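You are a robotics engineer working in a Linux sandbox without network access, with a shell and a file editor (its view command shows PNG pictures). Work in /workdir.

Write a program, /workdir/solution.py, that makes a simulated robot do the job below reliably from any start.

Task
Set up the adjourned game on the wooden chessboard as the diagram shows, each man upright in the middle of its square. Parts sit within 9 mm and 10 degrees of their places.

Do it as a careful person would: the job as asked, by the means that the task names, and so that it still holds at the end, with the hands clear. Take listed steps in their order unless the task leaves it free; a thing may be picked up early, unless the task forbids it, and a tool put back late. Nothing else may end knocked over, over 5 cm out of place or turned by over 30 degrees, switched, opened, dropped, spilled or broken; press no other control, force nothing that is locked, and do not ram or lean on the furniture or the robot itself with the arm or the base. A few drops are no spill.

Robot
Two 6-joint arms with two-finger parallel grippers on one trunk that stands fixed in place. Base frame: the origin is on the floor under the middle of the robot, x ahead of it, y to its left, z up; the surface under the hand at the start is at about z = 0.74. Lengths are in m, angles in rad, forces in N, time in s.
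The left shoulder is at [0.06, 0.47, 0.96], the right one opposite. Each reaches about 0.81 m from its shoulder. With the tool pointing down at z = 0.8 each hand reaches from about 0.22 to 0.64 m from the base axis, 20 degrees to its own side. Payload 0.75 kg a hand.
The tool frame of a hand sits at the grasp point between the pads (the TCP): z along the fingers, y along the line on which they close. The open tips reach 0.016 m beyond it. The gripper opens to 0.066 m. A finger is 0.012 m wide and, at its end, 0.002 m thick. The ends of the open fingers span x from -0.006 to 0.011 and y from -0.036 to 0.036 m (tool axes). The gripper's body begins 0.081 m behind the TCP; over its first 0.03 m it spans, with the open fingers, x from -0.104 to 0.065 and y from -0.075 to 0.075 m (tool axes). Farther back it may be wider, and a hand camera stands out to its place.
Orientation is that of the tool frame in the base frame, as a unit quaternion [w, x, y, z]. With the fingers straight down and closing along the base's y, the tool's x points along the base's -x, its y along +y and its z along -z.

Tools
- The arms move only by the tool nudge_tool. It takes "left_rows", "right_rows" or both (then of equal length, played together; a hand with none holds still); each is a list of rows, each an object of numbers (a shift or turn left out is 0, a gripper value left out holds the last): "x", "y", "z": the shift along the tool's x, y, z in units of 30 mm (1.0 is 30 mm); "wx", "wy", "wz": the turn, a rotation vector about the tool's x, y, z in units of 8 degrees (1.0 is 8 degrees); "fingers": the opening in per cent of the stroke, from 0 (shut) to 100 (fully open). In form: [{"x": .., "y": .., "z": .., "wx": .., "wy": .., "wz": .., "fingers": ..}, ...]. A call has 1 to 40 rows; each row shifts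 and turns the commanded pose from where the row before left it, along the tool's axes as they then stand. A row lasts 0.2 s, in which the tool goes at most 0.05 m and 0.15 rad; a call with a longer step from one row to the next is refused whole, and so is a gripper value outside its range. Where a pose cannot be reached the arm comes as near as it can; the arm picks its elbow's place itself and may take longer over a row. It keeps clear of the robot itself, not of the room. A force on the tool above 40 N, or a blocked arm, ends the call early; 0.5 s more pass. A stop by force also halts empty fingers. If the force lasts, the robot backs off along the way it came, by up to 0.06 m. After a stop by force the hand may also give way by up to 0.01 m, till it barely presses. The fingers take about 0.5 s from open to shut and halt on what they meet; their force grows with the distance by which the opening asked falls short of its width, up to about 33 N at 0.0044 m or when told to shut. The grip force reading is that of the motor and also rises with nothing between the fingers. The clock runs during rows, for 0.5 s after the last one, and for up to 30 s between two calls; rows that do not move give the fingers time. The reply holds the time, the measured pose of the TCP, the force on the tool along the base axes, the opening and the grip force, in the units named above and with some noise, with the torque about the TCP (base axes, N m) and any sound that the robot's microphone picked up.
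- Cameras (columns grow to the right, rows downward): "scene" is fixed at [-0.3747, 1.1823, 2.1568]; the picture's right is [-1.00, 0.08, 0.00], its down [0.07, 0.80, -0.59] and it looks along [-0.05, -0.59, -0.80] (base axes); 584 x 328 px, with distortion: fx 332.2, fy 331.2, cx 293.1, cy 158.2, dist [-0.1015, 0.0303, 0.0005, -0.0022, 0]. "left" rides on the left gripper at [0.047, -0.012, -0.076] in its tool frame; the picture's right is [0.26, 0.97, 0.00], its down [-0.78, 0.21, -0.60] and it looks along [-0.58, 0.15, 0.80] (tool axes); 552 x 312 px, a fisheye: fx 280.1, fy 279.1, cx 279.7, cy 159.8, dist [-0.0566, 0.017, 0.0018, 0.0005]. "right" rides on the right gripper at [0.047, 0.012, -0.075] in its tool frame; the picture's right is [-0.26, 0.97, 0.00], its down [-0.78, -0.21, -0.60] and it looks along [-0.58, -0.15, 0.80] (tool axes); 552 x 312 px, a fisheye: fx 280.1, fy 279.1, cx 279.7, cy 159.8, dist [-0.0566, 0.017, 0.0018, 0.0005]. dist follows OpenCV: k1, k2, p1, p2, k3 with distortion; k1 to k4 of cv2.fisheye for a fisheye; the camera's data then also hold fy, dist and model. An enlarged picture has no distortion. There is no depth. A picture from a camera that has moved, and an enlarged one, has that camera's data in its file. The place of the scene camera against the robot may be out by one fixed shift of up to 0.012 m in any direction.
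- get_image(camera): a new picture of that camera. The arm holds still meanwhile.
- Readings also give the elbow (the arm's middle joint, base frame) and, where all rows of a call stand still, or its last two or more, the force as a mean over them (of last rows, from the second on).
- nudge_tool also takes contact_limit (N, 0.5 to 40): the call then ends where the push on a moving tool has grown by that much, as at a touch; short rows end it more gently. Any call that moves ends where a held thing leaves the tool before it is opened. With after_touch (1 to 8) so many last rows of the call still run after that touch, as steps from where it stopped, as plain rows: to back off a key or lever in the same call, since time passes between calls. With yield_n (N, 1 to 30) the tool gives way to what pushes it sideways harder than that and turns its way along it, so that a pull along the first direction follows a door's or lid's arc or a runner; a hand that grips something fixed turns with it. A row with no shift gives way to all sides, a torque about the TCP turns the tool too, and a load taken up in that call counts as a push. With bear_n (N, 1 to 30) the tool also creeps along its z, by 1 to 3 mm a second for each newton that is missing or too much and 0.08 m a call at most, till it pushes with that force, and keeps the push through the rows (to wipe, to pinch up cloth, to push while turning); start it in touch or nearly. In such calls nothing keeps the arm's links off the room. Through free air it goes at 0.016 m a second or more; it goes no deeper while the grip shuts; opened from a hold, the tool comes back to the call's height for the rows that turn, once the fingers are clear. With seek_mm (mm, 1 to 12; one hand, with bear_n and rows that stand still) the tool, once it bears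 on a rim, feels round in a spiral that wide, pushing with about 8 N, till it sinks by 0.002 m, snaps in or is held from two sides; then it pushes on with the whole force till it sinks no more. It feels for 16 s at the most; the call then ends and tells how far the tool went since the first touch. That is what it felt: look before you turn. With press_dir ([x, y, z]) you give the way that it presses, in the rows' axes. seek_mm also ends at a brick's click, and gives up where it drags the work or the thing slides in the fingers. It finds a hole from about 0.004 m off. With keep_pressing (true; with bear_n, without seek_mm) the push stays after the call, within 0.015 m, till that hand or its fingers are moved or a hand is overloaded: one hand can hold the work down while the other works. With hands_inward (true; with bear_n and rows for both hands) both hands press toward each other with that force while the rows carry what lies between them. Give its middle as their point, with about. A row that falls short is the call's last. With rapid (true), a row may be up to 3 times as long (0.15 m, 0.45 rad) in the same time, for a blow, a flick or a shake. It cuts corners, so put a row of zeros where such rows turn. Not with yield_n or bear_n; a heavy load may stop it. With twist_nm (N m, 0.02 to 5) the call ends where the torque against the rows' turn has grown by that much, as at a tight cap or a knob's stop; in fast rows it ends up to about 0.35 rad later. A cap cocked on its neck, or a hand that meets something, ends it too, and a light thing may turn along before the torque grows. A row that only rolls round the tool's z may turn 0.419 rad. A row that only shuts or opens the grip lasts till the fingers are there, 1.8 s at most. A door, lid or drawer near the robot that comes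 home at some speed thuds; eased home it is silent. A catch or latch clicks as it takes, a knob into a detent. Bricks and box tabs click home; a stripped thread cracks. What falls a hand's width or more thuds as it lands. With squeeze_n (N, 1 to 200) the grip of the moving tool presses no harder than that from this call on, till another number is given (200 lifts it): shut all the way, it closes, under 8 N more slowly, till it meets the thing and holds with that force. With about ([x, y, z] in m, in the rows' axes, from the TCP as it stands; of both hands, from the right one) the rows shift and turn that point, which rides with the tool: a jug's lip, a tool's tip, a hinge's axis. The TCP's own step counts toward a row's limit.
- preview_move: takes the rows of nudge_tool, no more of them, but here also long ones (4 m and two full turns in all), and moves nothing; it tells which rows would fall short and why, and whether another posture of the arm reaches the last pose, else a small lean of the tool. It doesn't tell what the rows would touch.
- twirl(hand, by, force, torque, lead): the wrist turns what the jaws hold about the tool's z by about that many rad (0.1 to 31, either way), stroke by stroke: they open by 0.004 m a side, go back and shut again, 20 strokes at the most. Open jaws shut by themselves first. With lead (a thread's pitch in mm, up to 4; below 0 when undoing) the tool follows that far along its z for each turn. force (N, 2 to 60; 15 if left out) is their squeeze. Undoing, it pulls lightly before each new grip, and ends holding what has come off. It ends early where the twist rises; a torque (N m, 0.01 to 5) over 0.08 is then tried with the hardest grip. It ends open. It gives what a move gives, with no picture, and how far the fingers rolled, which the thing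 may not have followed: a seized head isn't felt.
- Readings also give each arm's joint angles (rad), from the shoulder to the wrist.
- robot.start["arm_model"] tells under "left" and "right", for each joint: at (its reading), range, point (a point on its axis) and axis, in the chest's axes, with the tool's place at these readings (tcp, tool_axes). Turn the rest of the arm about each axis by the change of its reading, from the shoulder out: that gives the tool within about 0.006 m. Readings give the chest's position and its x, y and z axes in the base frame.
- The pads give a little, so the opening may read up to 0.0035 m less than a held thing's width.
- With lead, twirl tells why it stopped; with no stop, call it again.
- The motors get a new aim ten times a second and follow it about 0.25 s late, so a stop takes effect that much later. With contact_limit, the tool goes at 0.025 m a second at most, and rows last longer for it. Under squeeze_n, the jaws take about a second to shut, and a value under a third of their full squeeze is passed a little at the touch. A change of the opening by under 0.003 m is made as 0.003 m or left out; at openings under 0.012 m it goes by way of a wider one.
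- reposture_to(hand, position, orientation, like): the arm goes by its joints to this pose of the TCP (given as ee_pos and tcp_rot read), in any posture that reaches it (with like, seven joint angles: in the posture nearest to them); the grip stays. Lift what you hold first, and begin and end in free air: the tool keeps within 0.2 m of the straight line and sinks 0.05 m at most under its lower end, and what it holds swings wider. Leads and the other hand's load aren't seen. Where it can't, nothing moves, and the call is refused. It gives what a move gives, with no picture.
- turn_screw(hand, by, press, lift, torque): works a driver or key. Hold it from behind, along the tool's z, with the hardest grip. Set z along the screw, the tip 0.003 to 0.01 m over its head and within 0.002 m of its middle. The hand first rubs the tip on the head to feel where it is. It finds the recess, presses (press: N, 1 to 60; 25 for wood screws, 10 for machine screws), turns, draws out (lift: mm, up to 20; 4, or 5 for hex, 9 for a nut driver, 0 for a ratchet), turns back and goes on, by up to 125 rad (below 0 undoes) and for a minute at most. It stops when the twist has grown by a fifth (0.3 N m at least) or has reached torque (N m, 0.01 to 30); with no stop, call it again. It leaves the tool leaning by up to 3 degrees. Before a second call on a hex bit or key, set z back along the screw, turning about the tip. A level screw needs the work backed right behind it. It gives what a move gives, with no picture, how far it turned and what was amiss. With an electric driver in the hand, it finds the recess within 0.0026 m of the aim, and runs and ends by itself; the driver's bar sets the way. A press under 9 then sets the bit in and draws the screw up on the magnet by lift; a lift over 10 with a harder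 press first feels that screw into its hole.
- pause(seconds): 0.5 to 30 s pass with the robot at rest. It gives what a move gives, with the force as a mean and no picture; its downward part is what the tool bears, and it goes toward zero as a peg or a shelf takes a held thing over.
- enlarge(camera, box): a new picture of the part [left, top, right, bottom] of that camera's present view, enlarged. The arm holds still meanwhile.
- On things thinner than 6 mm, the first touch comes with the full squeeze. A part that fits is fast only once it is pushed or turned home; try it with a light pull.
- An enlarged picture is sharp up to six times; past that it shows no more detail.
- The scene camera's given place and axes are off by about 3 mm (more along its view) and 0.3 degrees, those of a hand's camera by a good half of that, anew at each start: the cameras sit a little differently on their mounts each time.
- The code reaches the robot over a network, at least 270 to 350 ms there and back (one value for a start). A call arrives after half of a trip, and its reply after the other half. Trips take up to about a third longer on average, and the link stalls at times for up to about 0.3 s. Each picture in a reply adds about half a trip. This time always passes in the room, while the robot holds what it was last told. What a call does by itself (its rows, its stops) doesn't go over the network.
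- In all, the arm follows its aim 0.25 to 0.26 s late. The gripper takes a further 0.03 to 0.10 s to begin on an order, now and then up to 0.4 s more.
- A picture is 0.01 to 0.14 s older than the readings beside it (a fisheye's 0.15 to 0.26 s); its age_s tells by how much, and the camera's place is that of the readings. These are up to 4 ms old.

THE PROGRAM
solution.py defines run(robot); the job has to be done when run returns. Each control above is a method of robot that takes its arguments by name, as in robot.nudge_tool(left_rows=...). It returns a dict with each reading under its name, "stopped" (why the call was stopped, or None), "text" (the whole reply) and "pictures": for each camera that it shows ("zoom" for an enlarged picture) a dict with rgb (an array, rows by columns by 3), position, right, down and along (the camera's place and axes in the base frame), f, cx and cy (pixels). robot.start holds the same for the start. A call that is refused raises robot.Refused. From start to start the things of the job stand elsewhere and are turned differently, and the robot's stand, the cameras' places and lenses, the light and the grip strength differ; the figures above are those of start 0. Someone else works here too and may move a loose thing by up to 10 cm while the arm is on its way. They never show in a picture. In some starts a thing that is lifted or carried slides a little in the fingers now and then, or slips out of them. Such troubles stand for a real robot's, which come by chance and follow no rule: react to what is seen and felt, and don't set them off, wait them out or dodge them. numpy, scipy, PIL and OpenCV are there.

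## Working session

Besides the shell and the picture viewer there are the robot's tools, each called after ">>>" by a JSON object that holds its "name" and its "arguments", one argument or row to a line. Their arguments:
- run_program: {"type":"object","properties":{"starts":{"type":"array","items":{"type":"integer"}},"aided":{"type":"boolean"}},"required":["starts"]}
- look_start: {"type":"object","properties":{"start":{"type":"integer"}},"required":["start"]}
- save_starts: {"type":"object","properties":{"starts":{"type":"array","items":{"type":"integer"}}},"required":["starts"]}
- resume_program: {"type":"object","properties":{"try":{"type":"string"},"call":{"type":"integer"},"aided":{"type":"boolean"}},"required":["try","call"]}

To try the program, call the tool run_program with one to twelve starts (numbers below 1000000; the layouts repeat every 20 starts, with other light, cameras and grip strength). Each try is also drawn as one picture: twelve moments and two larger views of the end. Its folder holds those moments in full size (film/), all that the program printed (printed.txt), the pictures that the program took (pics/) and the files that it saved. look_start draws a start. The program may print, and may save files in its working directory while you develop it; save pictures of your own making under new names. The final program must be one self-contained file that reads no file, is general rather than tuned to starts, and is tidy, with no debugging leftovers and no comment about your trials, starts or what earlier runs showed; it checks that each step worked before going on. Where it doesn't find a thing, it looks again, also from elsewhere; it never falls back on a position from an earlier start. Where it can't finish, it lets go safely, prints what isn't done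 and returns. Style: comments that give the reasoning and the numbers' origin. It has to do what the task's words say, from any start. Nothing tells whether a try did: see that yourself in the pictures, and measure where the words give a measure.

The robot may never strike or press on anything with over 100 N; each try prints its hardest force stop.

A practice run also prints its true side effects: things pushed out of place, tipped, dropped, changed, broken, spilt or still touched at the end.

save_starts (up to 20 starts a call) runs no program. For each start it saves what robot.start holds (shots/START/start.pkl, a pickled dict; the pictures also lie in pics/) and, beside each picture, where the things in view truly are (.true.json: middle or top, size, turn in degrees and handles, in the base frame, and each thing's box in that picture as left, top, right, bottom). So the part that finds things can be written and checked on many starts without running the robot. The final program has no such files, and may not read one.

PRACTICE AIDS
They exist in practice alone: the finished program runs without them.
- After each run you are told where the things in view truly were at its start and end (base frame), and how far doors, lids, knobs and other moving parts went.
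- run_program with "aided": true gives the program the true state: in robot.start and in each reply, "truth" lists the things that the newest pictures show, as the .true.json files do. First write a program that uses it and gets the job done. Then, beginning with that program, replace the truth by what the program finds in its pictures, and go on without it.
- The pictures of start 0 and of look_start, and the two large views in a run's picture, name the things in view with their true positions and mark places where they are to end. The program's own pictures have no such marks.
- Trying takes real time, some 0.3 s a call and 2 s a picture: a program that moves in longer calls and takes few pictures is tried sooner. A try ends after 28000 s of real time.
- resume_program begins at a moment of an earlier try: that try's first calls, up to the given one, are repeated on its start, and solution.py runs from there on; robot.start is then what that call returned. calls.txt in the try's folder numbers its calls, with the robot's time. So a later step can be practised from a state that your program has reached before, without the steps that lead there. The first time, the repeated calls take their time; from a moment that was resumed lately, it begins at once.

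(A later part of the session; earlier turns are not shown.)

```bash
cd /workdir && cat src/60_plan.py src/70_job.py
```

```text
# ---------------------------------------------------------------------------
# Planning: which arm holds a man how
# ---------------------------------------------------------------------------

CLEAR_HEIGHT = 78 * MM    # over the board: a king's height and 12 mm
HEADINGS = np.arange(24) * 15 * DEG
# Leaning adds up to 0.17 m of reach; beyond these leans the hand's body meets the table.
LEANS = np.array([-50, -45, -40, -35, -30, -15, 0, 10, 20, 30, 35, 40, 44, 48, 52, 56, 60]) * DEG
RELAY_EFFORT = 3          # setting down on the way counts like leaning by 37 degrees

# `grip` is the hand's pose in the man's frame, `goal` the man's pose at the end.
Carry = collections.namedtuple("Carry", "effort man arm grip opening goal")


def hand_at(point, heading, lean):
    """The hand's pose with its pads at a point."""
    rot = hand_axes(heading, lean)
    return Pose(point - rot @ PAD, rot)


def backed_off(hand):
    """The pose 60 mm back, from which the camera sees a whole man beyond the fingertips.

    A leaning hand goes up at 55 degrees at least, else its wrist would straighten.
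    """
    back = -hand.rot[:, 2]
    return hand.shifted(60 * MM * unit(np.r_[back[:2], max(back[2], 1.4 * norm(back[:2]))]))


def width_in(kind, grip):
    """How wide a man is between the fingertips."""
    touched = kind.sections[np.abs(kind.sections[:, 0, 2] - (grip @ PAD)[2]) < 4.5 * MM]
    return np.ptp(touched @ grip.rot[:, 1])


def easiest(plans):
    return min(filter(None, plans), key=lambda plan: plan.effort, default=None)


class Planner:
    """Plans for one man as things stand; the open fingers are `slack` wider than he is."""

    def __init__(self, arms, table, man, slack, failed):
        self.arms, self.table, self.man, self.kind = arms, table, man, man.kind
        self.slack = slack
        self.failed = failed    # poses of the hand at which something went wrong

    def effort(self, arm, hand, opening):
        """How awkward it is to grip or let go at this pose; infinite if it can't be done."""
        backed, lifted = backed_off(hand), hand.shifted(UP * (CLEAR_HEIGHT + FELT_DEPTH))
        twist = wrap(heading_of(hand.rot[:, 1]) - 90 * DEG - arm.outward(hand.pos))
        if abs(twist) > 160 * DEG or not all(map(arm.reaches, (lifted, hand, backed))):
            return np.inf
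        gap = min(self.table.gap(pose, opening, self.man) for pose in (hand, backed))
        if gap < self.slack / 5:
            return np.inf
        stretched = not all(arm.reaches(pose, bend=0.5) for pose in (lifted, hand))
        failures = sum(norm(hand.step_to(pose) * [20, 20, 20, 1, 1, 1]) < 0.6 for pose in self.failed)
        lean = np.pi - tilt_of(hand)
        return (norm([lean / (30 * DEG), twist / (120 * DEG), 8 * MM / gap]) ** 2 + stretched + 3 * failures)

    def awkwardness(self, spin):
        """A knight's flat head is best held by its cheeks, else by nose and mane, never askew."""
        skew = np.abs(wrap(4 * spin)) / 4
        flat = np.where(skew < 20 * DEG, 2 * skew + 2 * np.sin(spin) ** 2, np.inf)
        return 0 * spin if self.kind.is_round else flat

    def grips(self, arm, pose, point):
        """The ways to grip the man, at this pose, by a point on his axis: carries without a goal."""
        grips = []
        for spin, lean in itertools.product(HEADINGS, LEANS):
            closing = pose.spun(spin).rot[:, 1]
            if abs(closing[2]) < 0.13 and self.awkwardness(spin) < np.inf:
                hand = hand_at(pose @ point, heading_of(closing) - 90 * DEG, lean)
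                if is_lying(pose):    # a head lies 6 to 9 mm high; the tips reach 6.5 mm below the pads
                    hand = hand.shifted(UP * 1.5 * MM)
                grip = pose.inverse() @ hand
                opening = width_in(self.kind, grip) + self.slack
                effort = self.effort(arm, hand, opening) + self.awkwardness(spin)
                if effort < np.inf:
                    grips.append(Carry(effort, self.man, arm, grip, opening, None))
        return grips

    def settings(self, arm, spot):
        """The effort to stand the man on a spot, or take him from it, by heading and lean."""
        opening = width_in(self.kind, hand_at(self.kind.grip, 90 * DEG, 0)) + self.slack
        return np.array([[self.effort(arm, hand_at(spot + self.kind.grip, heading, lean), opening)
                          for lean in LEANS] for heading in HEADINGS])

    def stood_up(self, carry, spot, settings, to_go):
        """A grip with its easiest goal on a spot. `to_go` is the effort left, by the way he then faces."""
        spin = heading_of(carry.grip.rot[:, 1]) - 90 * DEG
        fingers = carry.grip.rot[:, 2]
        # Let go within 12 degrees of upright, a man rights himself.
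        tilts = np.abs(LEANS - np.arctan2(fingers @ level(spin), -fingers[2]))
        efforts = (settings + np.roll(to_go, round(spin / HEADINGS[1]))[:, None]
                   + np.where(tilts < 12 * DEG, 0.7 * tilts / DEG, np.inf))
        if efforts.min() == np.inf:
            return None
        heading, lean = np.unravel_index(efforts.argmin(), efforts.shape)
        goal = Pose(spot, hand_axes(HEADINGS[heading], LEANS[lean]) @ carry.grip.rot.T)
        return carry._replace(effort=carry.effort + efforts.min(), goal=goal)

    def onward(self, here, there, to_go):
        """One arm's least effort to carry him between two spots, by the way he faces at the first."""
        efforts = [np.roll(here, -k, axis=0) + (there + np.roll(to_go, k)[:, None]).min(axis=0)
                   + self.awkwardness(spin) for k, spin in enumerate(HEADINGS)]
        return np.min(efforts, axis=(0, 2))

    def free_spots(self, room):
        spots = self.table.board.pose @ level_grid(3.75 * SQUARE, 1.5 * SQUARE)
        return [spot for spot in spots if self.table.room_at(spot, self.man) > room]

    def plan(self, target, facing):
        """The first carry on the easiest way to a target, or None."""
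        def from_pose(pose):
            return easiest(self.stood_up(carry, spot, settings[arm], to_go)
                           for arm in self.arms for carry in self.grips(arm, pose, self.kind.grip)
                           for spot, settings, to_go in stations)

        last = {arm: self.settings(arm, target) for arm in self.arms}
        least = np.min(list(last.values()))
        if least == np.inf or self.table.room_at(target, self.man) < self.kind.radius + 2 * MM:
            return None
        # Where it costs little, a knight is set to face the opponent.
        at_target = 0.2 * np.abs(wrap(HEADINGS - facing)) * (not self.kind.is_round)
        stations = [(target, last, at_target)]
        direct = from_pose(self.man.pose)
        if direct and direct.effort < least + RELAY_EFFORT:
            return direct
        # Stood on a free spot, he can go to the other hand, or be gripped at another lean.
        for spot in self.free_spots(35 * MM):
            settings = {arm: self.settings(arm, spot) for arm in self.arms}
            to_go = np.min([self.onward(settings[arm], last[arm], at_target) for arm in self.arms], axis=0)
            stations.append((spot, settings, to_go + RELAY_EFFORT))
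        best = from_pose(self.man.pose)
        if is_lying(self.man.pose):
            return easiest([best, self.laid_anew(from_pose)])
        return best

    def laid_anew(self, from_pose):
        """The carry that lays a fallen man where he is easiest to stand up, or None."""
        pose = self.man.pose
        grips = [carry for arm in self.arms for point in (self.kind.grip, UP * 3 * MM)
                 for carry in self.grips(arm, pose, point)]
        flat = min(self.kind.lying, key=lambda stance: norm(stance.step_to(pose)[3:]))
        best = None
        for spot, heading in itertools.product(self.free_spots(55 * MM) if grips else (), HEADINGS[::2]):
            goal = Pose().spun(heading) @ flat
            goal = goal.shifted(spot - goal @ self.kind.middle * [1, 1, 0])
            first = easiest(carry._replace(effort=carry.effort + RELAY_EFFORT
                                           + self.effort(carry.arm, goal @ carry.grip, carry.opening))
                            for carry in grips)
            second = from_pose(goal) if first.effort < np.inf else None
            if second:
                best = easiest([best, first._replace(effort=first.effort + second.effort, goal=goal)])
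        return best


# ---------------------------------------------------------------------------
# Moving one man
# ---------------------------------------------------------------------------

class Move:
    """Carries out a plan, checking each step in a picture."""

    def __init__(self, plan, table, pilot):
        self.plan, self.table, self.pilot = plan, table, pilot
        self.arm, self.man, self.kind = plan.arm, plan.man, plan.man.kind
        self.held = None    # the man's pose in the tool's frame, while the hand has him

    def look(self, at):
        return self.table.board.align(self.arm.look(at, width=0.9))

    def locate(self, doubt):
        """Checks in a new picture that the man is about where he should be, and notes just where."""
        view = self.look(self.man.middle)
        score, pose = self.man.refit([view.without(self.table.others(self.man))], doubt)
        if score < SEEN - 0.04:
            self.table.phantoms.append(self.man.middle)
            raise Trouble(f"the {self.man} is not seen at {self.man.pose.pos.round(3)}")
        self.man.pose = pose
        return view

    def see_in_hand(self):
        """Notes how the man sits in the fingers now, as he may have slid."""
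        view, hand = self.look(self.arm.pose @ self.held @ self.kind.middle), self.arm.pose
        pose, (x, y, z) = hand @ self.held, hand.rot.T
        turns = [2 * DEG * x, 6 * DEG * y] + [10 * DEG * pose.rot[:, 2]] * (not self.kind.is_round)
        freedom = freedom_of(pose, hand @ PAD, [2 * MM * x, MM * y, 2 * MM * z], turns)
        score, seen = fit([view], self.kind, pose, freedom, reach=3 * MM)
        if score < SEEN + 0.08:    # he may have swung far about the pads
            swung = [swing(hand @ PAD, y * angle * DEG) @ pose for angle in range(-90, 91, 10)]
            score, seen = best_of(fit([view], self.kind, start, freedom, reach=3 * MM) for start in swung)
        if score > SEEN:
            self.held = hand.inverse() @ seen
        return view.without([Man(self.man.letter, hand @ self.held)])

    def pick_up(self):
        arm, man, grip = self.arm, self.man, self.plan.grip
        self.pilot.park(arm.other)
        self.pilot.travel(arm, backed_off(man.pose @ grip))
        arm.set_fingers(self.plan.opening)
        self.table.check_room(self.locate(doubt=4 * MM), man.pose @ grip @ PAD)
        arm.settle(man.pose @ grip)
        self.locate(doubt=2 * MM)
        arm.settle(man.pose @ grip, within=1.8 * MM)
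        arm.set_fingers(0, squeeze_n=15)    # a hundred times a man's weight
        # The pads give, so the opening reads up to 3.5 mm less than the man's width.
        if abs(arm.opening + 1 * MM - width_in(self.kind, grip)) > 4 * MM:
            self.table.phantoms.append(man.middle)
            raise Trouble(f"the fingers shut to {arm.opening / MM:.0f} mm, which doesn't fit the {man}")
        self.held = arm.pose.inverse() @ man.pose
        self.table.men.remove(man)

    def resting(self, goal):
        """The hand's pose that rests the man at his goal; if he has swung, it rights him where it can."""
        planned = goal @ self.plan.grip
        axis = (planned @ self.held).rot[:, 2]
        righting = unit(np.cross(axis, goal.rot[:, 2])) * np.arccos(min(axis @ goal.rot[:, 2], 1))
        for share in (1, 0.7, 0.4, 0):
            rot = turn(share * righting) @ planned.rot @ self.held.rot
            on_rim = 0 if is_lying(goal) else self.kind.radius * norm(rot[:2, 2])
            hand = Pose(goal.pos + UP * on_rim, rot) @ self.held.inverse()
            if ((1 - share) * norm(righting) < 15 * DEG and self.arm.reaches(hand, bend=0.2)
                    and self.table.gap(hand, self.plan.opening) > MM):
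                return hand
        raise Trouble(f"the {self.man} has turned too far in the fingers")

    def bring_over(self, goal):
        load = self.held @ self.kind.points
        self.pilot.travel(self.arm, self.pilot.raised(self.resting(goal), load), load)

    def set_down(self, goal):
        arm = self.arm
        arm.move(self.resting(goal).shifted(UP * 14 * MM), pace=0.015)
        self.see_in_hand()
        hand = self.resting(goal)
        for _ in range(3):
            arm.settle(hand.shifted(UP * 6 * MM), within=1.5 * MM)
            arm.move(hand, pace=0.004, may_touch=True)
            if norm(arm.pose @ self.held.pos - hand @ self.held.pos) < 3 * MM:
                break
        self.man.pose = goal if is_lying(goal) else Pose(goal.pos).spun(heading_of((hand @ self.held).rot[:, 0]))
        self.table.men.append(self.man)
        self.let_go()

    def let_go(self):
        self.held = None
        self.arm.set_fingers(self.plan.opening)
        if self.pilot.too_low_by(self.arm.pose, NO_LOAD) > 10 * MM:
            self.arm.move(backed_off(self.arm.pose), pace=0.015)

    def make(self):
        self.pick_up()
        self.bring_over(self.plan.goal)
        self.table.check_room(self.see_in_hand(), self.plan.goal.pos)
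        if self.table.board.has_moved:
            raise Trouble("the board has been moved")
        self.set_down(self.plan.goal)
        self.locate(doubt=4 * MM)

    def give_up(self):
        """Frees the hand. A man that it still has goes back where he was, or else straight down."""
        if self.held and self.arm.opening > 3 * MM:
            try:
                self.bring_over(self.man.pose)
                self.set_down(self.man.pose)
            except Trouble as trouble:
                print(trouble)
        if self.held and self.arm.opening > 3 * MM:
            height = (self.arm.pose @ np.r_[self.held @ self.kind.points, HAND_CORNERS])[:, 2].min()
            self.arm.move(self.arm.pose.shifted(UP * (self.table.top + 2 * MM - height)), 0.008, may_touch=True)
        self.let_go()


# ---------------------------------------------------------------------------
# The job
# ---------------------------------------------------------------------------

ALLOWED = 9 * MM    # the task's tolerance; a man who is seen off by half of it is set again


def name_of(square):
    return "abcdefgh"[square[0]] + str(square[1] + 1)


class Job:
    def __init__(self, robot):
        left, right = self.arms = Arm(robot, "left"), Arm(robot, "right")
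        left.other, right.other = right, left
        self.board = Board(self.arms)
        self.table = Table(self.board)
        self.pilot = Pilot(self.table)
        self.scout = Scout(self.arms, self.table, self.pilot)
        self.tries = collections.Counter()    # carries by square
        self.failed = []                      # poses of the hand at which something went wrong

    def prepare(self):
        left, right = self.arms
        self.scout.calibrate(right)
        self.board.find_first_rank(self.scout.calibrate(left))
        self.scout.read_diagram(left)
        # Men that are not in play are kept on either side of a board.
        self.scout.look_round(*self.board.pose.pos + [[0.02, 0.29, 0], [0.02, -0.29, 0]])

    def urgency(self, square):
        """Far squares come first, as the hand leans low over nearer ones to reach them. Then by colour."""
        spot = self.board.middle_of(square)
        return max(min(apart(arm.shoulder, spot) for arm in self.arms), 0.57), self.table.position[square]

    def next_plan(self):
        placed = {square: self.table.man_on(square, ALLOWED / 2) for square in self.table.position}
        squares = [square for square, man in placed.items() if not man and self.tries[square] < 10]
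        # The fingers open 8 mm wider than the man on each side, or 4 mm if nothing else will do.
        for slack, square in itertools.product((16 * MM, 8 * MM), sorted(squares, key=self.urgency)[::-1]):
            letter, target = self.table.position[square], self.board.middle_of(square)
            facing = heading_of(self.board.pose.rot[:, 0]) + np.pi * letter.islower()
            men = [man for man in self.table.men if man.letter == letter and man not in placed.values()]
            for man in sorted(men, key=lambda man: apart(man.middle, target)):
                plan = Planner(self.arms, self.table, man, slack, self.failed).plan(target, facing)
                if plan:
                    self.tries[square] += 1
                    return plan
        return None

    def carry_out(self, plan):
        move = Move(plan, self.table, self.pilot)
        try:
            move.make()
        except Trouble as trouble:
            print(f"{trouble}; looking again")
            self.failed.append(plan.arm.pose)
            move.give_up()
            if not self.board.has_moved:
                self.scout.look_round(self.failed[-1] @ PAD)

    def set_up(self):
        """Moves men till a fresh look at the whole board shows nothing more to do."""
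        checked, setbacks = False, 0
        while setbacks < 10:
            try:
                if self.board.has_moved:
                    self.scout.follow_board()
                    checked, setbacks = False, setbacks + 1
                plan = self.next_plan()
                if plan:
                    checked = False
                    self.carry_out(plan)
                elif checked:
                    return
                else:
                    self.scout.look_round(*self.board.pose @ level_grid(4 * SQUARE, 4 * SQUARE))
                    checked = True
            except Trouble as trouble:
                print(trouble)
                setbacks += 1
        raise Trouble("too much has gone wrong")

    def finish(self):
        for arm in self.arms:
            try:
                self.pilot.park(arm)
            except Trouble as trouble:
                print(f"Not done: taking the hand away, as {trouble}")
        for square, letter in self.table.position.items():
            if not self.table.man_on(square, ALLOWED):
                print(f"Not done: the {Man(letter, None)} is not on {name_of(square)}")


def run(robot):
    job = Job(robot)
    try:
        job.prepare()
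        job.set_up()
    except Trouble as trouble:
        print(f"Not done: setting up the game, as {trouble}")
    job.finish()
```

```bash
cd /workdir && sed -n 1,40p src/30_arm.py; cat src/40_board.py src/45_diagram.py
```

```text
# ---------------------------------------------------------------------------
# The hand's shape (tool axes)
# ---------------------------------------------------------------------------

STROKE = 66 * MM
CAMERA_AT = np.array([47.15, 12.4, -75.55]) * MM    # the right one's; the left is its mirror
PAD = np.array([3.4, 0, 11.5]) * MM                 # the middle of the fingertips' grip
# A finger, measured in its camera's pictures. Each line has z, the span in x,
# and the span in y counted from the tip's inner face.
FINGER = np.array([[-81, -32, 32, 9, 42],
                   [-53, -26, 26, 8, 29],
                   [-20, -13, 17, 4.4, 14.5],
                   [0, -6, 12, 2, 6.5],
                   [16, -1.3, 8.3, 0, 2]]) * MM
# The gripper's body as the robot's description gives it, drawn out to the wrist.
BODY = np.array([[-104, -75, -200], [65, 75, -81]]) * MM


def box_corners(low, high):
    return np.array(list(itertools.product(*zip(low, high))))


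def finger_corners(opening, side):
    """The four corners of each of a finger's cross-sections."""
    return np.array([[(x, side * (opening / 2 + y), line[0]) for x in line[1:3] for y in line[3:]]
                     for line in FINGER])


def gap_to_hand(points, opening):
    """How near points in the tool's frame come to the fingers or the body."""
    x, y, z = points.T
    y = np.abs(y) - opening / 2
    low, high, inner, outer = (np.interp(z, FINGER[:, 0], edge) for edge in FINGER.T[1:])
    finger = np.c_[np.maximum(low - x, x - high), np.maximum(inner - y, y - outer), z - FINGER[-1, 0]]
    body = np.maximum(BODY[0] - points, points - BODY[1])
    return norm(np.maximum([finger, body], 0)).min(initial=1)


# ---------------------------------------------------------------------------
# The arms
# ---------------------------------------------------------------------------
# The wooden board, which also serves to calibrate the arms
# ---------------------------------------------------------------------------

TABLE_Z = 0.74            # from the robot's description
SQUARE = 38 * MM          # measured: a board of 340 mm with a border of 18 mm
BOARD_HALF = 170 * MM
BOARD_THICK = 13 * MM


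class Board:
    """The board's pose (x toward rank 8, z up) and the sightings that it rests on."""

    def __init__(self, arms):
        self.arms = arms
        self.pose = None
        self.has_moved = False
        self.sightings = []    # (arm, joint angles, the camera's pose in the board's frame, weight)

    def middle_of(self, square):
        file, rank = square
        return self.pose @ (np.array([rank - 3.5, 3.5 - file, 0]) * SQUARE)

    def patch_in(self, view):
        """The level chequered patch at table height: (places, its pose to the camera)."""
        for places, pixels in find_chequers(view.gray):
            seen = view.plane_pose(places * SQUARE, pixels)
            middle = view.pose @ seen @ np.r_[places.mean(axis=0) * SQUARE, 0]
            if (view.pose @ seen).rot[2, 2] > np.cos(12 * DEG) and abs(middle[2] - TABLE_Z) < 0.07:
                return places, seen
        return None, None

    def pose_in(self, view):
        """A spot on the board, and its pose if the picture spans all its ranks and files."""
        places, seen = self.patch_in(view)
        if places is None:
            return None, None
        patch, middle = view.pose @ seen, grid_middle(places)
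        if middle is None:
            return patch @ np.r_[places.mean(axis=0) * SQUARE, 0], None
        ahead = level(0) if self.pose is None else self.pose.rot[:, 0]
        far = max([*patch.rot.T[:2], *-patch.rot.T[:2]], key=ahead.dot)
        spot = patch @ np.r_[middle * SQUARE, 0]
        return spot, Pose(spot, turn(UP * heading_of(far)))

    def camera_in(self, view, pose):
        """By a picture of the board, which is at about this pose: the camera's pose in
        the board's frame, and the crossings in sight.
        """
        places, seen = self.patch_in(view)
        if places is None or len(places) < 12:
            return None, None
        # The patch doesn't tell which squares it has; the rough pose does.
        rough, camera = pose.inverse() @ view.pose, seen.inverse()
        quarters = np.rint(turn_vector(rough.rot @ camera.rot.T)[2] / (90 * DEG))
        camera = Pose().spun(quarters * 90 * DEG) @ camera
        camera = camera.shifted(np.rint((rough.pos - camera.pos) / SQUARE) * [SQUARE, SQUARE, 0])
        return camera, view.pose @ seen @ np.c_[places * SQUARE, np.zeros(len(places))]

    def sight(self, arm, view, pose):
        """Calibrates with a picture of the board at about this pose; tells if it was of use."""
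        camera, crossings = self.camera_in(view, pose)
        if camera is None:
            return False
        # Crossings are good to about 0.2 px, and the joints' readings to 0.4 mrad.
        slopes = view.slopes(crossings, arm.pose.pos).reshape(-1, 6) / 0.2
        by_angle = arm.real.state(arm.angles)[1] * 0.0004
        doubt = np.linalg.inv(slopes.T @ slopes) + by_angle @ by_angle.T
        self.sightings.append((arm, arm.angles, camera, np.linalg.inv(doubt)))
        self.adjust()
        view.pose = self.pose @ camera
        return True

    def adjust(self):
        """Fits both arms' errors and the board's place and turn to all sightings."""
        prior = np.zeros((100, 100))
        blocks = {arm: slice(48 * i, 48 * i + 48) for i, arm in enumerate(self.arms)}
        for arm, block in blocks.items():
            prior[block, block] = np.linalg.inv(arm.real.spread())
        for round_number in range(4):
            normal = prior.copy()
            pull = -prior @ np.concatenate([*(arm.real.errors for arm in self.arms), np.zeros(4)])
            for arm, angles, camera, weight in self.sightings:
                tool, _, by_error = arm.real.state(angles)
                seen = self.pose @ camera @ arm.mount.inverse()
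                slope = np.zeros((6, 100))
                slope[:, blocks[arm]] = by_error
                slope[:3, 96:99] = -np.eye(3)
                slope[:, 99] = -np.r_[np.cross(UP, seen.pos - self.pose.pos), UP]
                miss = tool.step_to(seen)
                # Once the fit has settled, a sighting that stays far off counts less.
                trust = 1 if round_number < 2 else 1 / (1 + miss @ weight @ miss / 20)
                normal += trust * slope.T @ weight @ slope
                pull += trust * slope.T @ weight @ miss
            step = np.linalg.solve(normal, pull)
            for arm, block in blocks.items():
                arm.real.set_errors(arm.real.errors + step[block])
            self.pose = self.pose.stepped(np.r_[step[96:99], UP * step[99]])

    def find_first_rank(self, views):
        """Turns the pose so that a1 is dark and the border's figures run from 1 to 8."""
        def grays(*spots):
            patches = self.pose @ (np.array(spots)[:, None] * SQUARE + level_grid(7 * MM, 0.5 * MM))
            return [sample(view.gray, view.project(patches)) for view in views if view.shows(patches).all()]

        def paint(x):    # a 1 covers about 0.14 of its patch, an 8 about 0.24
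            shares = []
            for gray, in grays((x, 4.24, 0)) + grays((x, -4.24, 0)):
                ground, figure = np.percentile(gray, [20, 98])
                if figure > 1.3 * ground:
                    shares.append(np.mean(gray > (ground + figure) / 2))
            return np.median([*shares, 0.19])

        pairs = [pair for k in range(-3, 4) for pair in grays((k - 0.5, 0.5 - k, 0), (k + 0.5, 0.5 - k, 0))]
        if sum(np.sign(like_a1.mean() - beside.mean()) for like_a1, beside in pairs) > 0:
            self.pose = self.pose.spun(90 * DEG)
        if paint(-3.5) > paint(3.5) + 0.04:
            self.pose = self.pose.spun(180 * DEG)

    def align(self, view):
        """Sets a picture's pose right by the board, and notes if the board has been moved.

        The squares' edges are then left out, as they would pass for outlines.
        """
        camera, crossings = self.camera_in(view, self.pose)
        if camera is not None:
            seen = self.pose @ camera
            if norm((seen @ view.pose.inverse() @ crossings - crossings)[:, :2]).mean() > 5 * MM:
                self.has_moved = True
                return view
            # A calibrated arm knows its camera's pose to 0.7 mm and 0.15 degrees.
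            slopes = view.slopes(crossings, view.pose.pos).reshape(-1, 6) / 0.2
            by_board, by_arm = slopes.T @ slopes, np.diag(np.repeat([0.7 * MM, 0.15 * DEG], 3) ** -2)
            view.pose = view.pose.stepped(np.linalg.solve(by_board + by_arm, by_board @ view.pose.step_to(seen)))
        for offset in [*np.arange(-4, 5) * SQUARE, -BOARD_HALF, BOARD_HALF]:
            line = flat_grid([offset], np.linspace(-BOARD_HALF, BOARD_HALF, 12))
            for pose in (self.pose, self.pose.spun(90 * DEG)):
                view.hide(pose @ line, margin=0.003)
        return view


# ---------------------------------------------------------------------------
# The diagram
# ---------------------------------------------------------------------------

PRINTED_SQUARE = 33.1 * MM                    # measured from two viewpoints
SHEET = np.array([[-5, -4.8], [7.8, 4.3]])    # its corners, in squares from the grid's middle

# The usual chess signs as they fill a square, white above black. Capitals
# stand for the white men, as in chess notation.
LETTERS = "KQRBNPkqrbnp"
SIGNS = """
............... .......+....... ............... ............... ............... ...............
.......#+...... ....+...+.+.... ..+##.###.##+.. ......+++...... ......++....... ......+##......
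.......#+...... .....+.+.+.+... ...##+###+##... ......+.+...... ....++#.+...... ......#+#......
....+++.+++.... ..++++.#.+#+... ...........+... ......###...... ....+.+.#...... ......###......
..+#++#+#++#+.. ..++.+.+.++++.. ....+++++++.... .....#####..... ...+++...#..... .....#+.+#.....
..#....#+...#+. ..++...+++.++.. ....+.....+.... .....#+.+#+.... ...###...+#.... .....#...#+....
.++....#+...++. ...++.+.+.++... ....+.....+.... .....##+##+.... ...#......#.... .....#...#+....
..#....#+...++. ...++.#+#.+.... ....+.....+.... .....+####..... ...+...+..+#... .....#####.....
..#....#+...#.. ...+#+#+#++.... ....+.....+.... ......+.++..... ...#..##...#... ....##+++##....
..+#########+.. ...+#######+... ....+++++++.... .....++..+..... ..+#.##+...#... ...++.....+#...
...+#+++++++... ...+#.....++... ....+.....++... .....++..+..... ...+##.....#+.. ...#.......#+..
....+......+... ...+#+++++#+... ...++.....++... .....#...++.... ....+......+#.. ..++........#..
....#+++++++... ...+#+++++#+... ..+#########+.. ....#+...+#.... ....+......+#.. ..+##########..
....+++++++.... ....+++++++.... ...+++++++++... ....+++++++.... ....+++++++++.. ...++++++++++..
............... ............... ............... ............... ............... ...............
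.......++...... ....+..#+.+.... ...##.+#+.+#+.. ......+#+...... .......+....... ......+#+......
.......#+...... ....##.#++#.... ...+#+###+#+... ......+##...... ....++.#....... ......+##......
....+++.+++.... ..++++.+.++.+.. ....#+++++#+... ......+##...... ....+###+...... ......+##......
...#++#++++++.. ..#+.#.#.+++#.. ....+######.... .....+#+##..... ....+###++..... .....+###+.....
..#+##+#+##+#.. ...+.#.#.++++.. ....+#####+.... .....++..+..... ...++####+..... .....#####.....
..+#####+###++. ...+.#+#+#++... ....+#####+.... .....++.+#..... ...+######+.... .....#####.....
..+#####+###++. ...++#+#+#++... ....+#####+.... .....+###+..... ...+######+.... .....+####.....
..++##+#+##+#.. ....#######.... ....+#####+.... ......###+..... ...+######++... ....+#####+....
...#+++##++#+.. ....#######.... ....+#####+.... ......###+..... ...+#++####+... ...+#######+...
....++++++++... ....###+++#.... ....#######.... .....+###+..... .....+#####+... ...#########+..
....+#####++... ....#######.... ....+.....++... .....#####+.... ....+######+... ..+#########+..
....++++++++... ....#++++++.... ...++++++++++.. ....+######.... ....+######++.. ..+#########+..
....+++++++.... ....+++++++.... ...+++++++++... ............... .....+++++..... ...............
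"""


def diagram_in(view):
    """The diagram's pose (x along its ranks, y up its files), or None."""
    for places, pixels in find_chequers(view.gray):
        patch = view.pose @ view.plane_pose(places * PRINTED_SQUARE, pixels)
        if len(places) < 16 or patch.rot[2, 2] > np.cos(20 * DEG):
            continue
        upright = max((patch.spun(k * 90 * DEG).rot for k in range(4)), key=lambda rot: rot[2, 1])
        # Glare may wash out some of the pale squares, but not the black line
        # round them: that tells where the patch lies in the grid.
        middles = itertools.product(*(np.arange(way.max() - 3, way.min() + 4) for way in places.T))
        poses = [Pose(patch @ (np.r_[middle, 0] * PRINTED_SQUARE), upright) for middle in middles]
        framed = [pose for pose in poses if framed_sides(view, pose) >= 3]
        if len(framed) == 1:
            return framed[0]
    return None


def framed_sides(view, pose):
    """How many sides of a grid at this pose show a thin dark line."""
    strip = flat_grid(np.linspace(-3.9, 3.9, 40), np.linspace(3.88, 4.12, 9)) * PRINTED_SQUARE
    count = 0
    for quarter in range(4):
        points = pose.spun(quarter * 90 * DEG) @ strip
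        gray, seen = sample(view.gray, view.project(points)), view.shows(points).all(axis=0)
        dark = gray[2:-2].min(axis=0) < 0.93 * np.minimum(gray[0], gray[-1])
        count += seen.sum() >= 10 and dark[seen].mean() > 0.7
    return count


def printed_squares(view, pose):
    """The ink in each square that is wholly in sight, by (file, rank)."""
    line = np.linspace(-0.42, 0.42, 30)
    inks = {}
    for square in itertools.product(range(8), repeat=2):
        points = pose @ ((flat_grid(line, -line) + np.r_[square, 3.5] - 3.5) * PRINTED_SQUARE)
        if view.shows(points).all():
            green = sample(view.rgb, view.project(points))[..., 1]    # green squares look pale in it
            inks[square] = 1 - green / np.percentile(green, 75)
    return inks


def letter_for(ink):
    """The letter of the sign in a square: "" if it is empty, None if that is unclear."""
    def strokes(picture):    # leaves out shadows, which are soft
        return (picture - cv2.GaussianBlur(picture, (0, 0), 2.5)).ravel()

    signs = np.array([[".+#".index(mark) for mark in word] for word in SIGNS.split()], float)
    signs = signs.reshape(2, 14, 6, 15).transpose(0, 2, 1, 3).reshape(12, 14, 15)
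    # On a green square the inside of a white sign is lighter than its ground.
    inside = (signs == 0) & (signs.cumsum(axis=2) > 0) & (signs.cumsum(axis=2) < signs.sum(axis=2)[..., None])
    seen = strokes(cv2.resize(ink, (15, 15), interpolation=cv2.INTER_AREA)[:14])
    seen /= np.hypot(norm(seen), 0.3)    # leaves mere grain small
    likeness = np.array([unit(strokes(sign)) @ seen for sign in [*signs, *(signs - inside)]])
    # The right sign scores over 0.6, an empty square mostly under 0.2.
    if likeness.max() < 0.35:
        return ""
    return LETTERS[likeness.argmax() % 12] if likeness.max() > 0.55 else None
```

```bash
cd /workdir && cat src/50_men.py src/55_table.py
```

```text
# ---------------------------------------------------------------------------
# The men, and how they are told by their outlines
# ---------------------------------------------------------------------------

class Kind:
    """The shape of one kind of man: z up from the middle of its foot, x to a knight's nose."""

    def __init__(self, name, radius, grip, turned, carved=()):
        self.name, self.radius, self.grip = name, radius * MM, grip * MM * UP
        foot = [(1.2, radius), (3.2, radius), (5.3, 0.93 * radius), (6.8, 0.85 * radius)]    # over a felt
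        ring = np.array([level(angle) for angle in np.arange(32) * np.pi / 16])
        boxy = np.sign(ring) * np.abs(ring) ** 0.5
        self.sections = MM * np.array(
            [ring * size + UP * z for z, size in foot + turned]
            + [boxy * [(front - back) / 2, 4.8, 0] + [(front + back) / 2, 0, z]
               for z, back, front in carved])
        heights = self.sections[:, 0, 2]
        self.height = heights[-1]
        self.middle = UP * self.height / 2
        self.points = self.sections[:, ::4].reshape(-1, 3)
        self.is_round = not carved
        # How it can rest on a level spot: on its foot, or on the foot's rim and its head.
        self.standing = [Pose().spun(k * 30 * DEG) for k in range(12 if carved else 1)]
        dip = np.arctan((self.radius - self.sections[2:, 8, 1]) / (heights[2:] - heights[1])).min()
        lying = Pose(UP * self.radius, turn([0, 90 * DEG + dip, 0]))
        self.lying = [Pose().spun(k * 10 * DEG) @ lying.spun(side * 90 * DEG)
                      for k in range(36) for side in ((-1, 1) if carved else (0,))]


# Measured in side views, in mm: the foot's radius, the height at which the
# head is widest (and so is gripped), and (height, radius) along the profile.
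# The knight's flat head has (height, back, front).
KINDS = {
    "K": Kind("king", 13.5, 52, [
        (8.3, 9.7), (12.5, 7), (19, 5.5), (27, 5), (35.4, 4.5), (35.6, 8.8), (37.1, 8.8), (41, 5.3),
        (47, 6.1), (52.3, 8), (53.6, 7.4), (55.8, 1.8), (61, 2.8), (65.8, 1.6)]),
    "Q": Kind("queen", 13, 50, [
        (8.3, 9.3), (12.5, 6.6), (18, 5.1), (26, 4.6), (33.2, 4.1), (33.4, 8.3), (34.9, 8.3), (39, 5),
        (45, 5.8), (50.2, 8.2), (52, 7.2), (52.4, 4.2), (54.3, 1.5), (56, 2.3), (58, 1)]),
    "R": Kind("rook", 12, 33, [
        (8, 8.3), (12, 7.4), (19, 6.9), (26.3, 6.5), (28, 8.4), (30, 9.2), (39, 9.1)]),
    "B": Kind("bishop", 12, 37, [
        (8.3, 8.4), (12, 5.8), (17, 4.4), (26, 3.7), (26.2, 7.3), (27.6, 7.3), (31, 3.9), (33.5, 5.6),
        (37, 6.2), (41, 5.1), (45.8, 1.7), (47.7, 2.1), (49.6, 1)]),
    "N": Kind("knight", 12, 27, [(7.3, 8.6), (10.8, 8.9)], [
        (11, -8, 8), (13, -8.4, 8), (19, -9.6, 5.3), (25.5, -10, 2.3), (26, -10, 11.5), (29.5, -9.7, 12.6),
        (36, -7.5, 7), (40, -4.5, 2.8), (44, 0.5, 2)]),
    "P": Kind("pawn", 10.5, 28, [
        (8.3, 7), (12, 4.8), (20.4, 3.5), (20.6, 6.4), (22, 6.4), (23.4, 3.2), (25.5, 5.4),
        (28.4, 6.1), (31.5, 5.3), (33.6, 3), (34.3, 1)]),
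}


CELLS = np.linspace(-3, 3, 37)    # places across an outline, in units of the search's width
# Steps for `fit` to try, from none to long ones, spread by a fixed draw.
STEPS = np.random.default_rng(0).normal(size=(900, 6)) * np.linspace(0, 1, 900)[:, None] ** 0.3


def outline(view, kind, pose, count=96):
    """Points spread along a man's outline: pixels, outward normals and places in the room."""
    points = pose @ kind.sections
    pixels = view.project(points)
    flat = pixels.reshape(-1, 2)
    scale = 250 / np.ptp(flat, axis=0).max()
    canvas = np.zeros((256, 256), np.uint8)
    for hull in hulls((pixels - flat.min(axis=0)) * scale + 2):
        cv2.fillConvexPoly(canvas, hull, 1)
    line = max(cv2.findContours(canvas, cv2.RETR_EXTERNAL, cv2.CHAIN_APPROX_NONE)[0], key=len)
    line = ndimage.gaussian_filter1d(line[:, 0].astype(float), 2.5, axis=0, mode="wrap")
    chosen = np.arange(count) * len(line) // count
    normals = unit(line[chosen + 1] - line[chosen - 1]) @ [[0, 1], [-1, 0]]
    line = (line[chosen] - 2) / scale + flat.min(axis=0)
    nearest = (line @ flat.T - (flat ** 2).sum(axis=1) / 2).argmax(axis=1)
    return line, normals, points.reshape(-1, 3)[nearest]


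def edges_across(view, pixels, normals, reach):
    """Edges that run along an outline within reach (px): their offsets, and clearness from 0 to 1."""
    steps = np.arange(-int(reach) - 2, int(reach) + 3)
    slopes = sample(view.slopes_of_colour, pixels[:, None] + steps[:, None] * normals[:, None])
    by_x, by_y = slopes[..., :3], slopes[..., 3:]
    x, y = normals.T[..., None, None]
    across, along = norm(by_x * x + by_y * y), norm(by_x * y - by_y * x)[:, 1:-1]
    before, here, after = across[:, :-2], across[:, 1:-1], across[:, 2:]
    peak = (here > before) & (here >= after)
    offsets = steps[1:-1] + peak * (after - before) / np.maximum(2 * (2 * here - before - after), 1e-9)
    return offsets, peak * clearness(here ** 2, along ** 2)


def edge_gains(view, kind, pose, width):
    """For each outline point in sight: what it gains by moving to each of CELLS, and its slopes."""
    pixels, normals, points = outline(view, kind, pose)
    width = max(width * view.focal / norm(pose @ kind.middle - view.pose.pos), 0.8)
    offsets, clear = edges_across(view, pixels, normals, 3 * width)
    near = np.exp(-((offsets[..., None] - CELLS * width) / max(width / 2.5, 1.2)) ** 2 / 2)
    slopes = np.einsum("na,nab->nb", normals, view.slopes(points, pose.pos)) / width
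    seen = sample(view.clear, pixels) > 0.99
    return (clear[..., None] * near).max(axis=1)[seen], slopes[seen]


def fit(views, kind, pose, freedom, reach=1.5 * MM):
    """Moves a man's model onto the edges in pictures, in ever finer steps.

    `freedom` has a row for each way in which it may move (shift, and turn
    about its foot), as long as the doubt about it. Gives a score, which is
    about the share of the outline in sight that lies on edges, and the pose.
    """
    moved = np.zeros(len(freedom))
    for width in np.geomspace(reach, 0.25 * MM, 3 + int(reach / MM)):
        parts = [edge_gains(view, kind, pose.stepped(moved @ freedom), width) for view in views]
        gains, slopes = (np.concatenate(part) for part in zip(*parts))
        slopes = slopes @ freedom.T
        # The steps are scaled to move the outline by about `width`, whichever way they go.
        spread = np.linalg.inv(slopes.T @ slopes / (len(slopes) + 1) + np.eye(len(moved)))
        steps = STEPS[:, :len(moved)] @ np.linalg.cholesky(spread / len(moved)).T
        reached = np.clip(np.rint(6 * steps @ slopes.T).astype(int) + 18, 0, 36)
        scores = gains[np.arange(len(gains)), reached].sum(axis=1)
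        best = (scores - norm(moved + steps) ** 2).argmax()
        moved = moved + steps[best]
    # The 8 keeps a small scrap of outline from scoring high.
    return scores[best] / (len(gains) + 8), pose.stepped(moved @ freedom)


def scan(views, kind, pose, shifts):
    """The best of many small shifts of a man, by a rough score: that score and the pose."""
    hits, seen = np.zeros((2, len(shifts)))
    for view in views:
        pixels, normals, points = outline(view, kind, pose, count=48)
        pixels = view.project(points + shifts[:, None]) + pixels - view.project(points)
        columns, rows = np.clip(pixels + 0.5, 0, np.array(view.gray.shape[::-1]) - 1).astype(int).T
        ways = np.rint(heading_of(normals.T) * 12 / np.pi).astype(int) % 12
        clear = view.clear[rows, columns]
        hits += (view.edge_maps[ways[:, None], rows, columns] * clear).sum(axis=0)
        seen += clear.sum(axis=0)
    scores = hits / (seen + 8)
    return scores.max(), pose.shifted(shifts[scores.argmax()])


def freedom_of(pose, pivot, shifts, turns=()):
    """Rows for `fit`: shifts, and turns about a point."""
    return np.array([np.r_[shift, 0, 0, 0] for shift in shifts]
                    + [np.r_[np.cross(way, pose.pos - pivot), way] for way in turns])


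def best_of(results):
    """Of tuples that begin with a score, the one with the highest."""
    return max(results, key=lambda result: result[0], default=None)


def tilt_of(pose):
    return np.arccos(np.clip(pose.rot[2, 2], -1, 1))


def is_lying(pose):
    return tilt_of(pose) > 20 * DEG


class Man:
    def __init__(self, letter, pose):
        self.letter, self.kind, self.pose = letter, KINDS[letter.upper()], pose

    def __str__(self):
        return ("white " if self.letter.isupper() else "black ") + self.kind.name

    @property
    def points(self):
        return self.pose @ self.kind.points

    @property
    def middle(self):
        return self.pose @ self.kind.middle

    def share_in(self, view):
        """How much of the man a picture would show, near enough to judge by."""
        return view.shows(self.points).mean() * (norm(self.middle - view.pose.pos) < 0.38)

    def looks_white(self, views):
        """Boxwood is bright and yellow: by this measure over 155, and the black men under 125."""
        inside = self.pose @ (self.kind.points * [0.6, 0.6, 0.95])
        red, _, blue = 1 + np.median(np.concatenate([
            sample(view.rgb, view.project(inside))[view.shows(inside)] for view in views]), axis=0)
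        return red + 200 * np.log(red / blue) > 140

    def refit(self, views, doubt=2 * MM):
        """Its score in the pictures and its pose there. One picture alone doesn't tell its height."""
        shifts = np.diag([doubt, doubt, 2 * MM])[:3 if len(views) > 1 else 2]
        turns = [UP * 15 * DEG] if is_lying(self.pose) or not self.kind.is_round else []
        if is_lying(self.pose) and len(views) > 1:    # one end may lie on a rim
            turns.append(np.cross(UP, self.pose.rot[:, 2]) * 8 * DEG)
        return fit(views, self.kind, self.pose, freedom_of(self.pose, self.middle, shifts, turns), doubt)


# ---------------------------------------------------------------------------
# What stands on the table
# ---------------------------------------------------------------------------

FELT_DEPTH = 8 * MM     # measured: a tray's floor lies this far below the board's top
# The front edge of the platform that bears the arms, measured in pictures.
PLATFORM = flat_grid([0.125, 0.145, 0.165], np.arange(-0.6, 0.6, 0.01)).reshape(-1, 3) + UP * 0.83
SEARCH_RADIUS = 0.16    # takes in a whole tray
# In his true place a man scores from 0.4 (white on a light square) to 0.9;
# wood grain, rims and shadows score up to 0.3.
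SEEN = 0.34
STANDING = {letter: kind.standing for letter, kind in KINDS.items()}


class Table:
    """The men that have been seen, and what else the hands must keep off."""

    def __init__(self, board):
        self.board = board
        self.position = {}    # the diagram's letters by (file, rank)
        self.men = []
        self.fixtures = PLATFORM
        self.phantoms = []    # places where a man seemed to be, and wasn't

    @property
    def top(self):
        return TABLE_Z + BOARD_THICK if self.board.pose is None else self.board.pose.pos[2]

    @property
    def missing(self):
        return collections.Counter(self.position.values()) - collections.Counter(m.letter for m in self.men)

    def others(self, man):
        return [other for other in self.men if other is not man]

    def man_on(self, square, within):
        """The man that belongs on a square if he stands this near its middle, else None."""
        return next((man for man in self.men
                     if man.letter == self.position[square] and not is_lying(man.pose)
                     and apart(man.pose.pos, self.board.middle_of(square)) < within), None)

    def gap(self, hand, opening, man=None):
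        """How near a hand at this pose comes to anything but the man that it deals with."""
        near = [other.points for other in self.others(man) if norm(other.pose.pos - hand.pos) < 0.25]
        return min(gap_to_hand(hand.inverse() @ np.concatenate([self.fixtures, *near]), opening),
                   (hand @ box_corners(*BODY))[:, 2].min() - self.top)

    def room_at(self, spot, man):
        """How far a spot is from the other men, seen from above."""
        return min((apart(other.points, spot).min() for other in self.others(man)), default=1)

    def floors(self, spot, doubt):
        """Where a man may rest below a spot: on the board, else in a tray or on the table."""
        place = np.r_[spot[:2], self.top]
        beyond = np.abs(self.board.pose.inverse() @ place).max() - BOARD_HALF
        depths = [0] if beyond < doubt else []
        depths += [FELT_DEPTH, BOARD_THICK] if beyond > -doubt else []
        return [place - UP * depth for depth in depths]

    def guesses(self, views, spot, radius, stances):
        """Unknown men whose outlines roughly fit the pictures. `stances` has poses to try, by letter."""
        views = [view.without(self.men) for view in views]
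        tiles, shifts = level_grid(radius, 40 * MM), level_grid(20 * MM, 2 * MM)
        found = []
        for tile in spot + tiles[norm(tiles) < radius]:
            for place, (letter, poses) in itertools.product(self.floors(tile, 20 * MM), stances.items()):
                showing = [view for view in views if view.shows(place + 1.5 * shifts[::7]).any()]
                if len(showing) >= min(len(views), 2):
                    score, pose = best_of(scan(showing, KINDS[letter], pose.shifted(place), shifts)
                                          for pose in poses)
                    found.append((score, Man(letter, pose)))
        found.sort(key=lambda guess: -guess[0])
        return [man for score, man in found[:120] if score > SEEN + 0.1]    # rough scores are higher

    def doubt_about(self, man):
        return 0.1 * sum(apart(man.middle, place) < 5 * MM for place in self.phantoms)

    def admit(self, views, guesses, known=()):
        """Takes in the best fitting man again and again; the edges that he explains are used up."""
        queue = [(np.inf, None, man) for man in [*known, *guesses]]
        rest = [view.without(self.men) for view in views]
        while queue:
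            queue.sort(key=lambda entry: entry[0])
            _, judged_at, man = queue.pop()
            if judged_at == len(self.men):
                if not is_lying(man.pose):
                    man.pose.pos = min(self.floors(man.pose.pos, MM), key=lambda p: norm(p - man.pose.pos))
                self.men.append(man)
                rest = [view.without([man]) for view in rest]
            elif man in known or sum(man.share_in(view) for view in rest) > 1.1:
                score, man.pose = man.refit(rest)
                if man not in known:
                    man.letter = man.letter.upper() if man.looks_white(views) else man.letter.lower()
                # It speaks for a man that he was there before, and against him that he is one too many.
                score += 0.06 * (man in known) - 0.12 * (man.letter not in self.missing) - self.doubt_about(man)
                if score > SEEN:
                    queue.append((score, len(self.men), man))

    def find_standing(self, views, spot):
        """Brings the list of men up to date round a spot."""
        known = [man for man in self.men if apart(man.middle, spot) < SEARCH_RADIUS
                 and sum(man.share_in(view.without(self.others(man))) for view in views) > 1.5]
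        self.men = [man for man in self.men if man not in known]
        self.admit(views, self.guesses(views, spot, SEARCH_RADIUS, STANDING), known)

    def find_fallen(self, views, spot):
        """Looks for the missing men as lying, unless so many miss that a tray must be elsewhere."""
        if self.missing.total() < 6:
            stances = {letter.upper(): KINDS[letter.upper()].lying for letter in self.missing}
            self.admit(views, self.guesses(views, spot, SEARCH_RADIUS, stances))

    def check_room(self, view, spot):
        """Makes sure that nobody has put a man close to where the hand is about to go down."""
        rest = view.without(self.men)
        for man in self.guesses([view], spot, 40 * MM, STANDING):
            if man.share_in(rest) > 0.4 and man.refit([rest])[0] - self.doubt_about(man) > SEEN + 0.14:
                self.phantoms.append(man.middle)
                raise Trouble(f"something seems to stand at {man.pose.pos.round(3)}")
```

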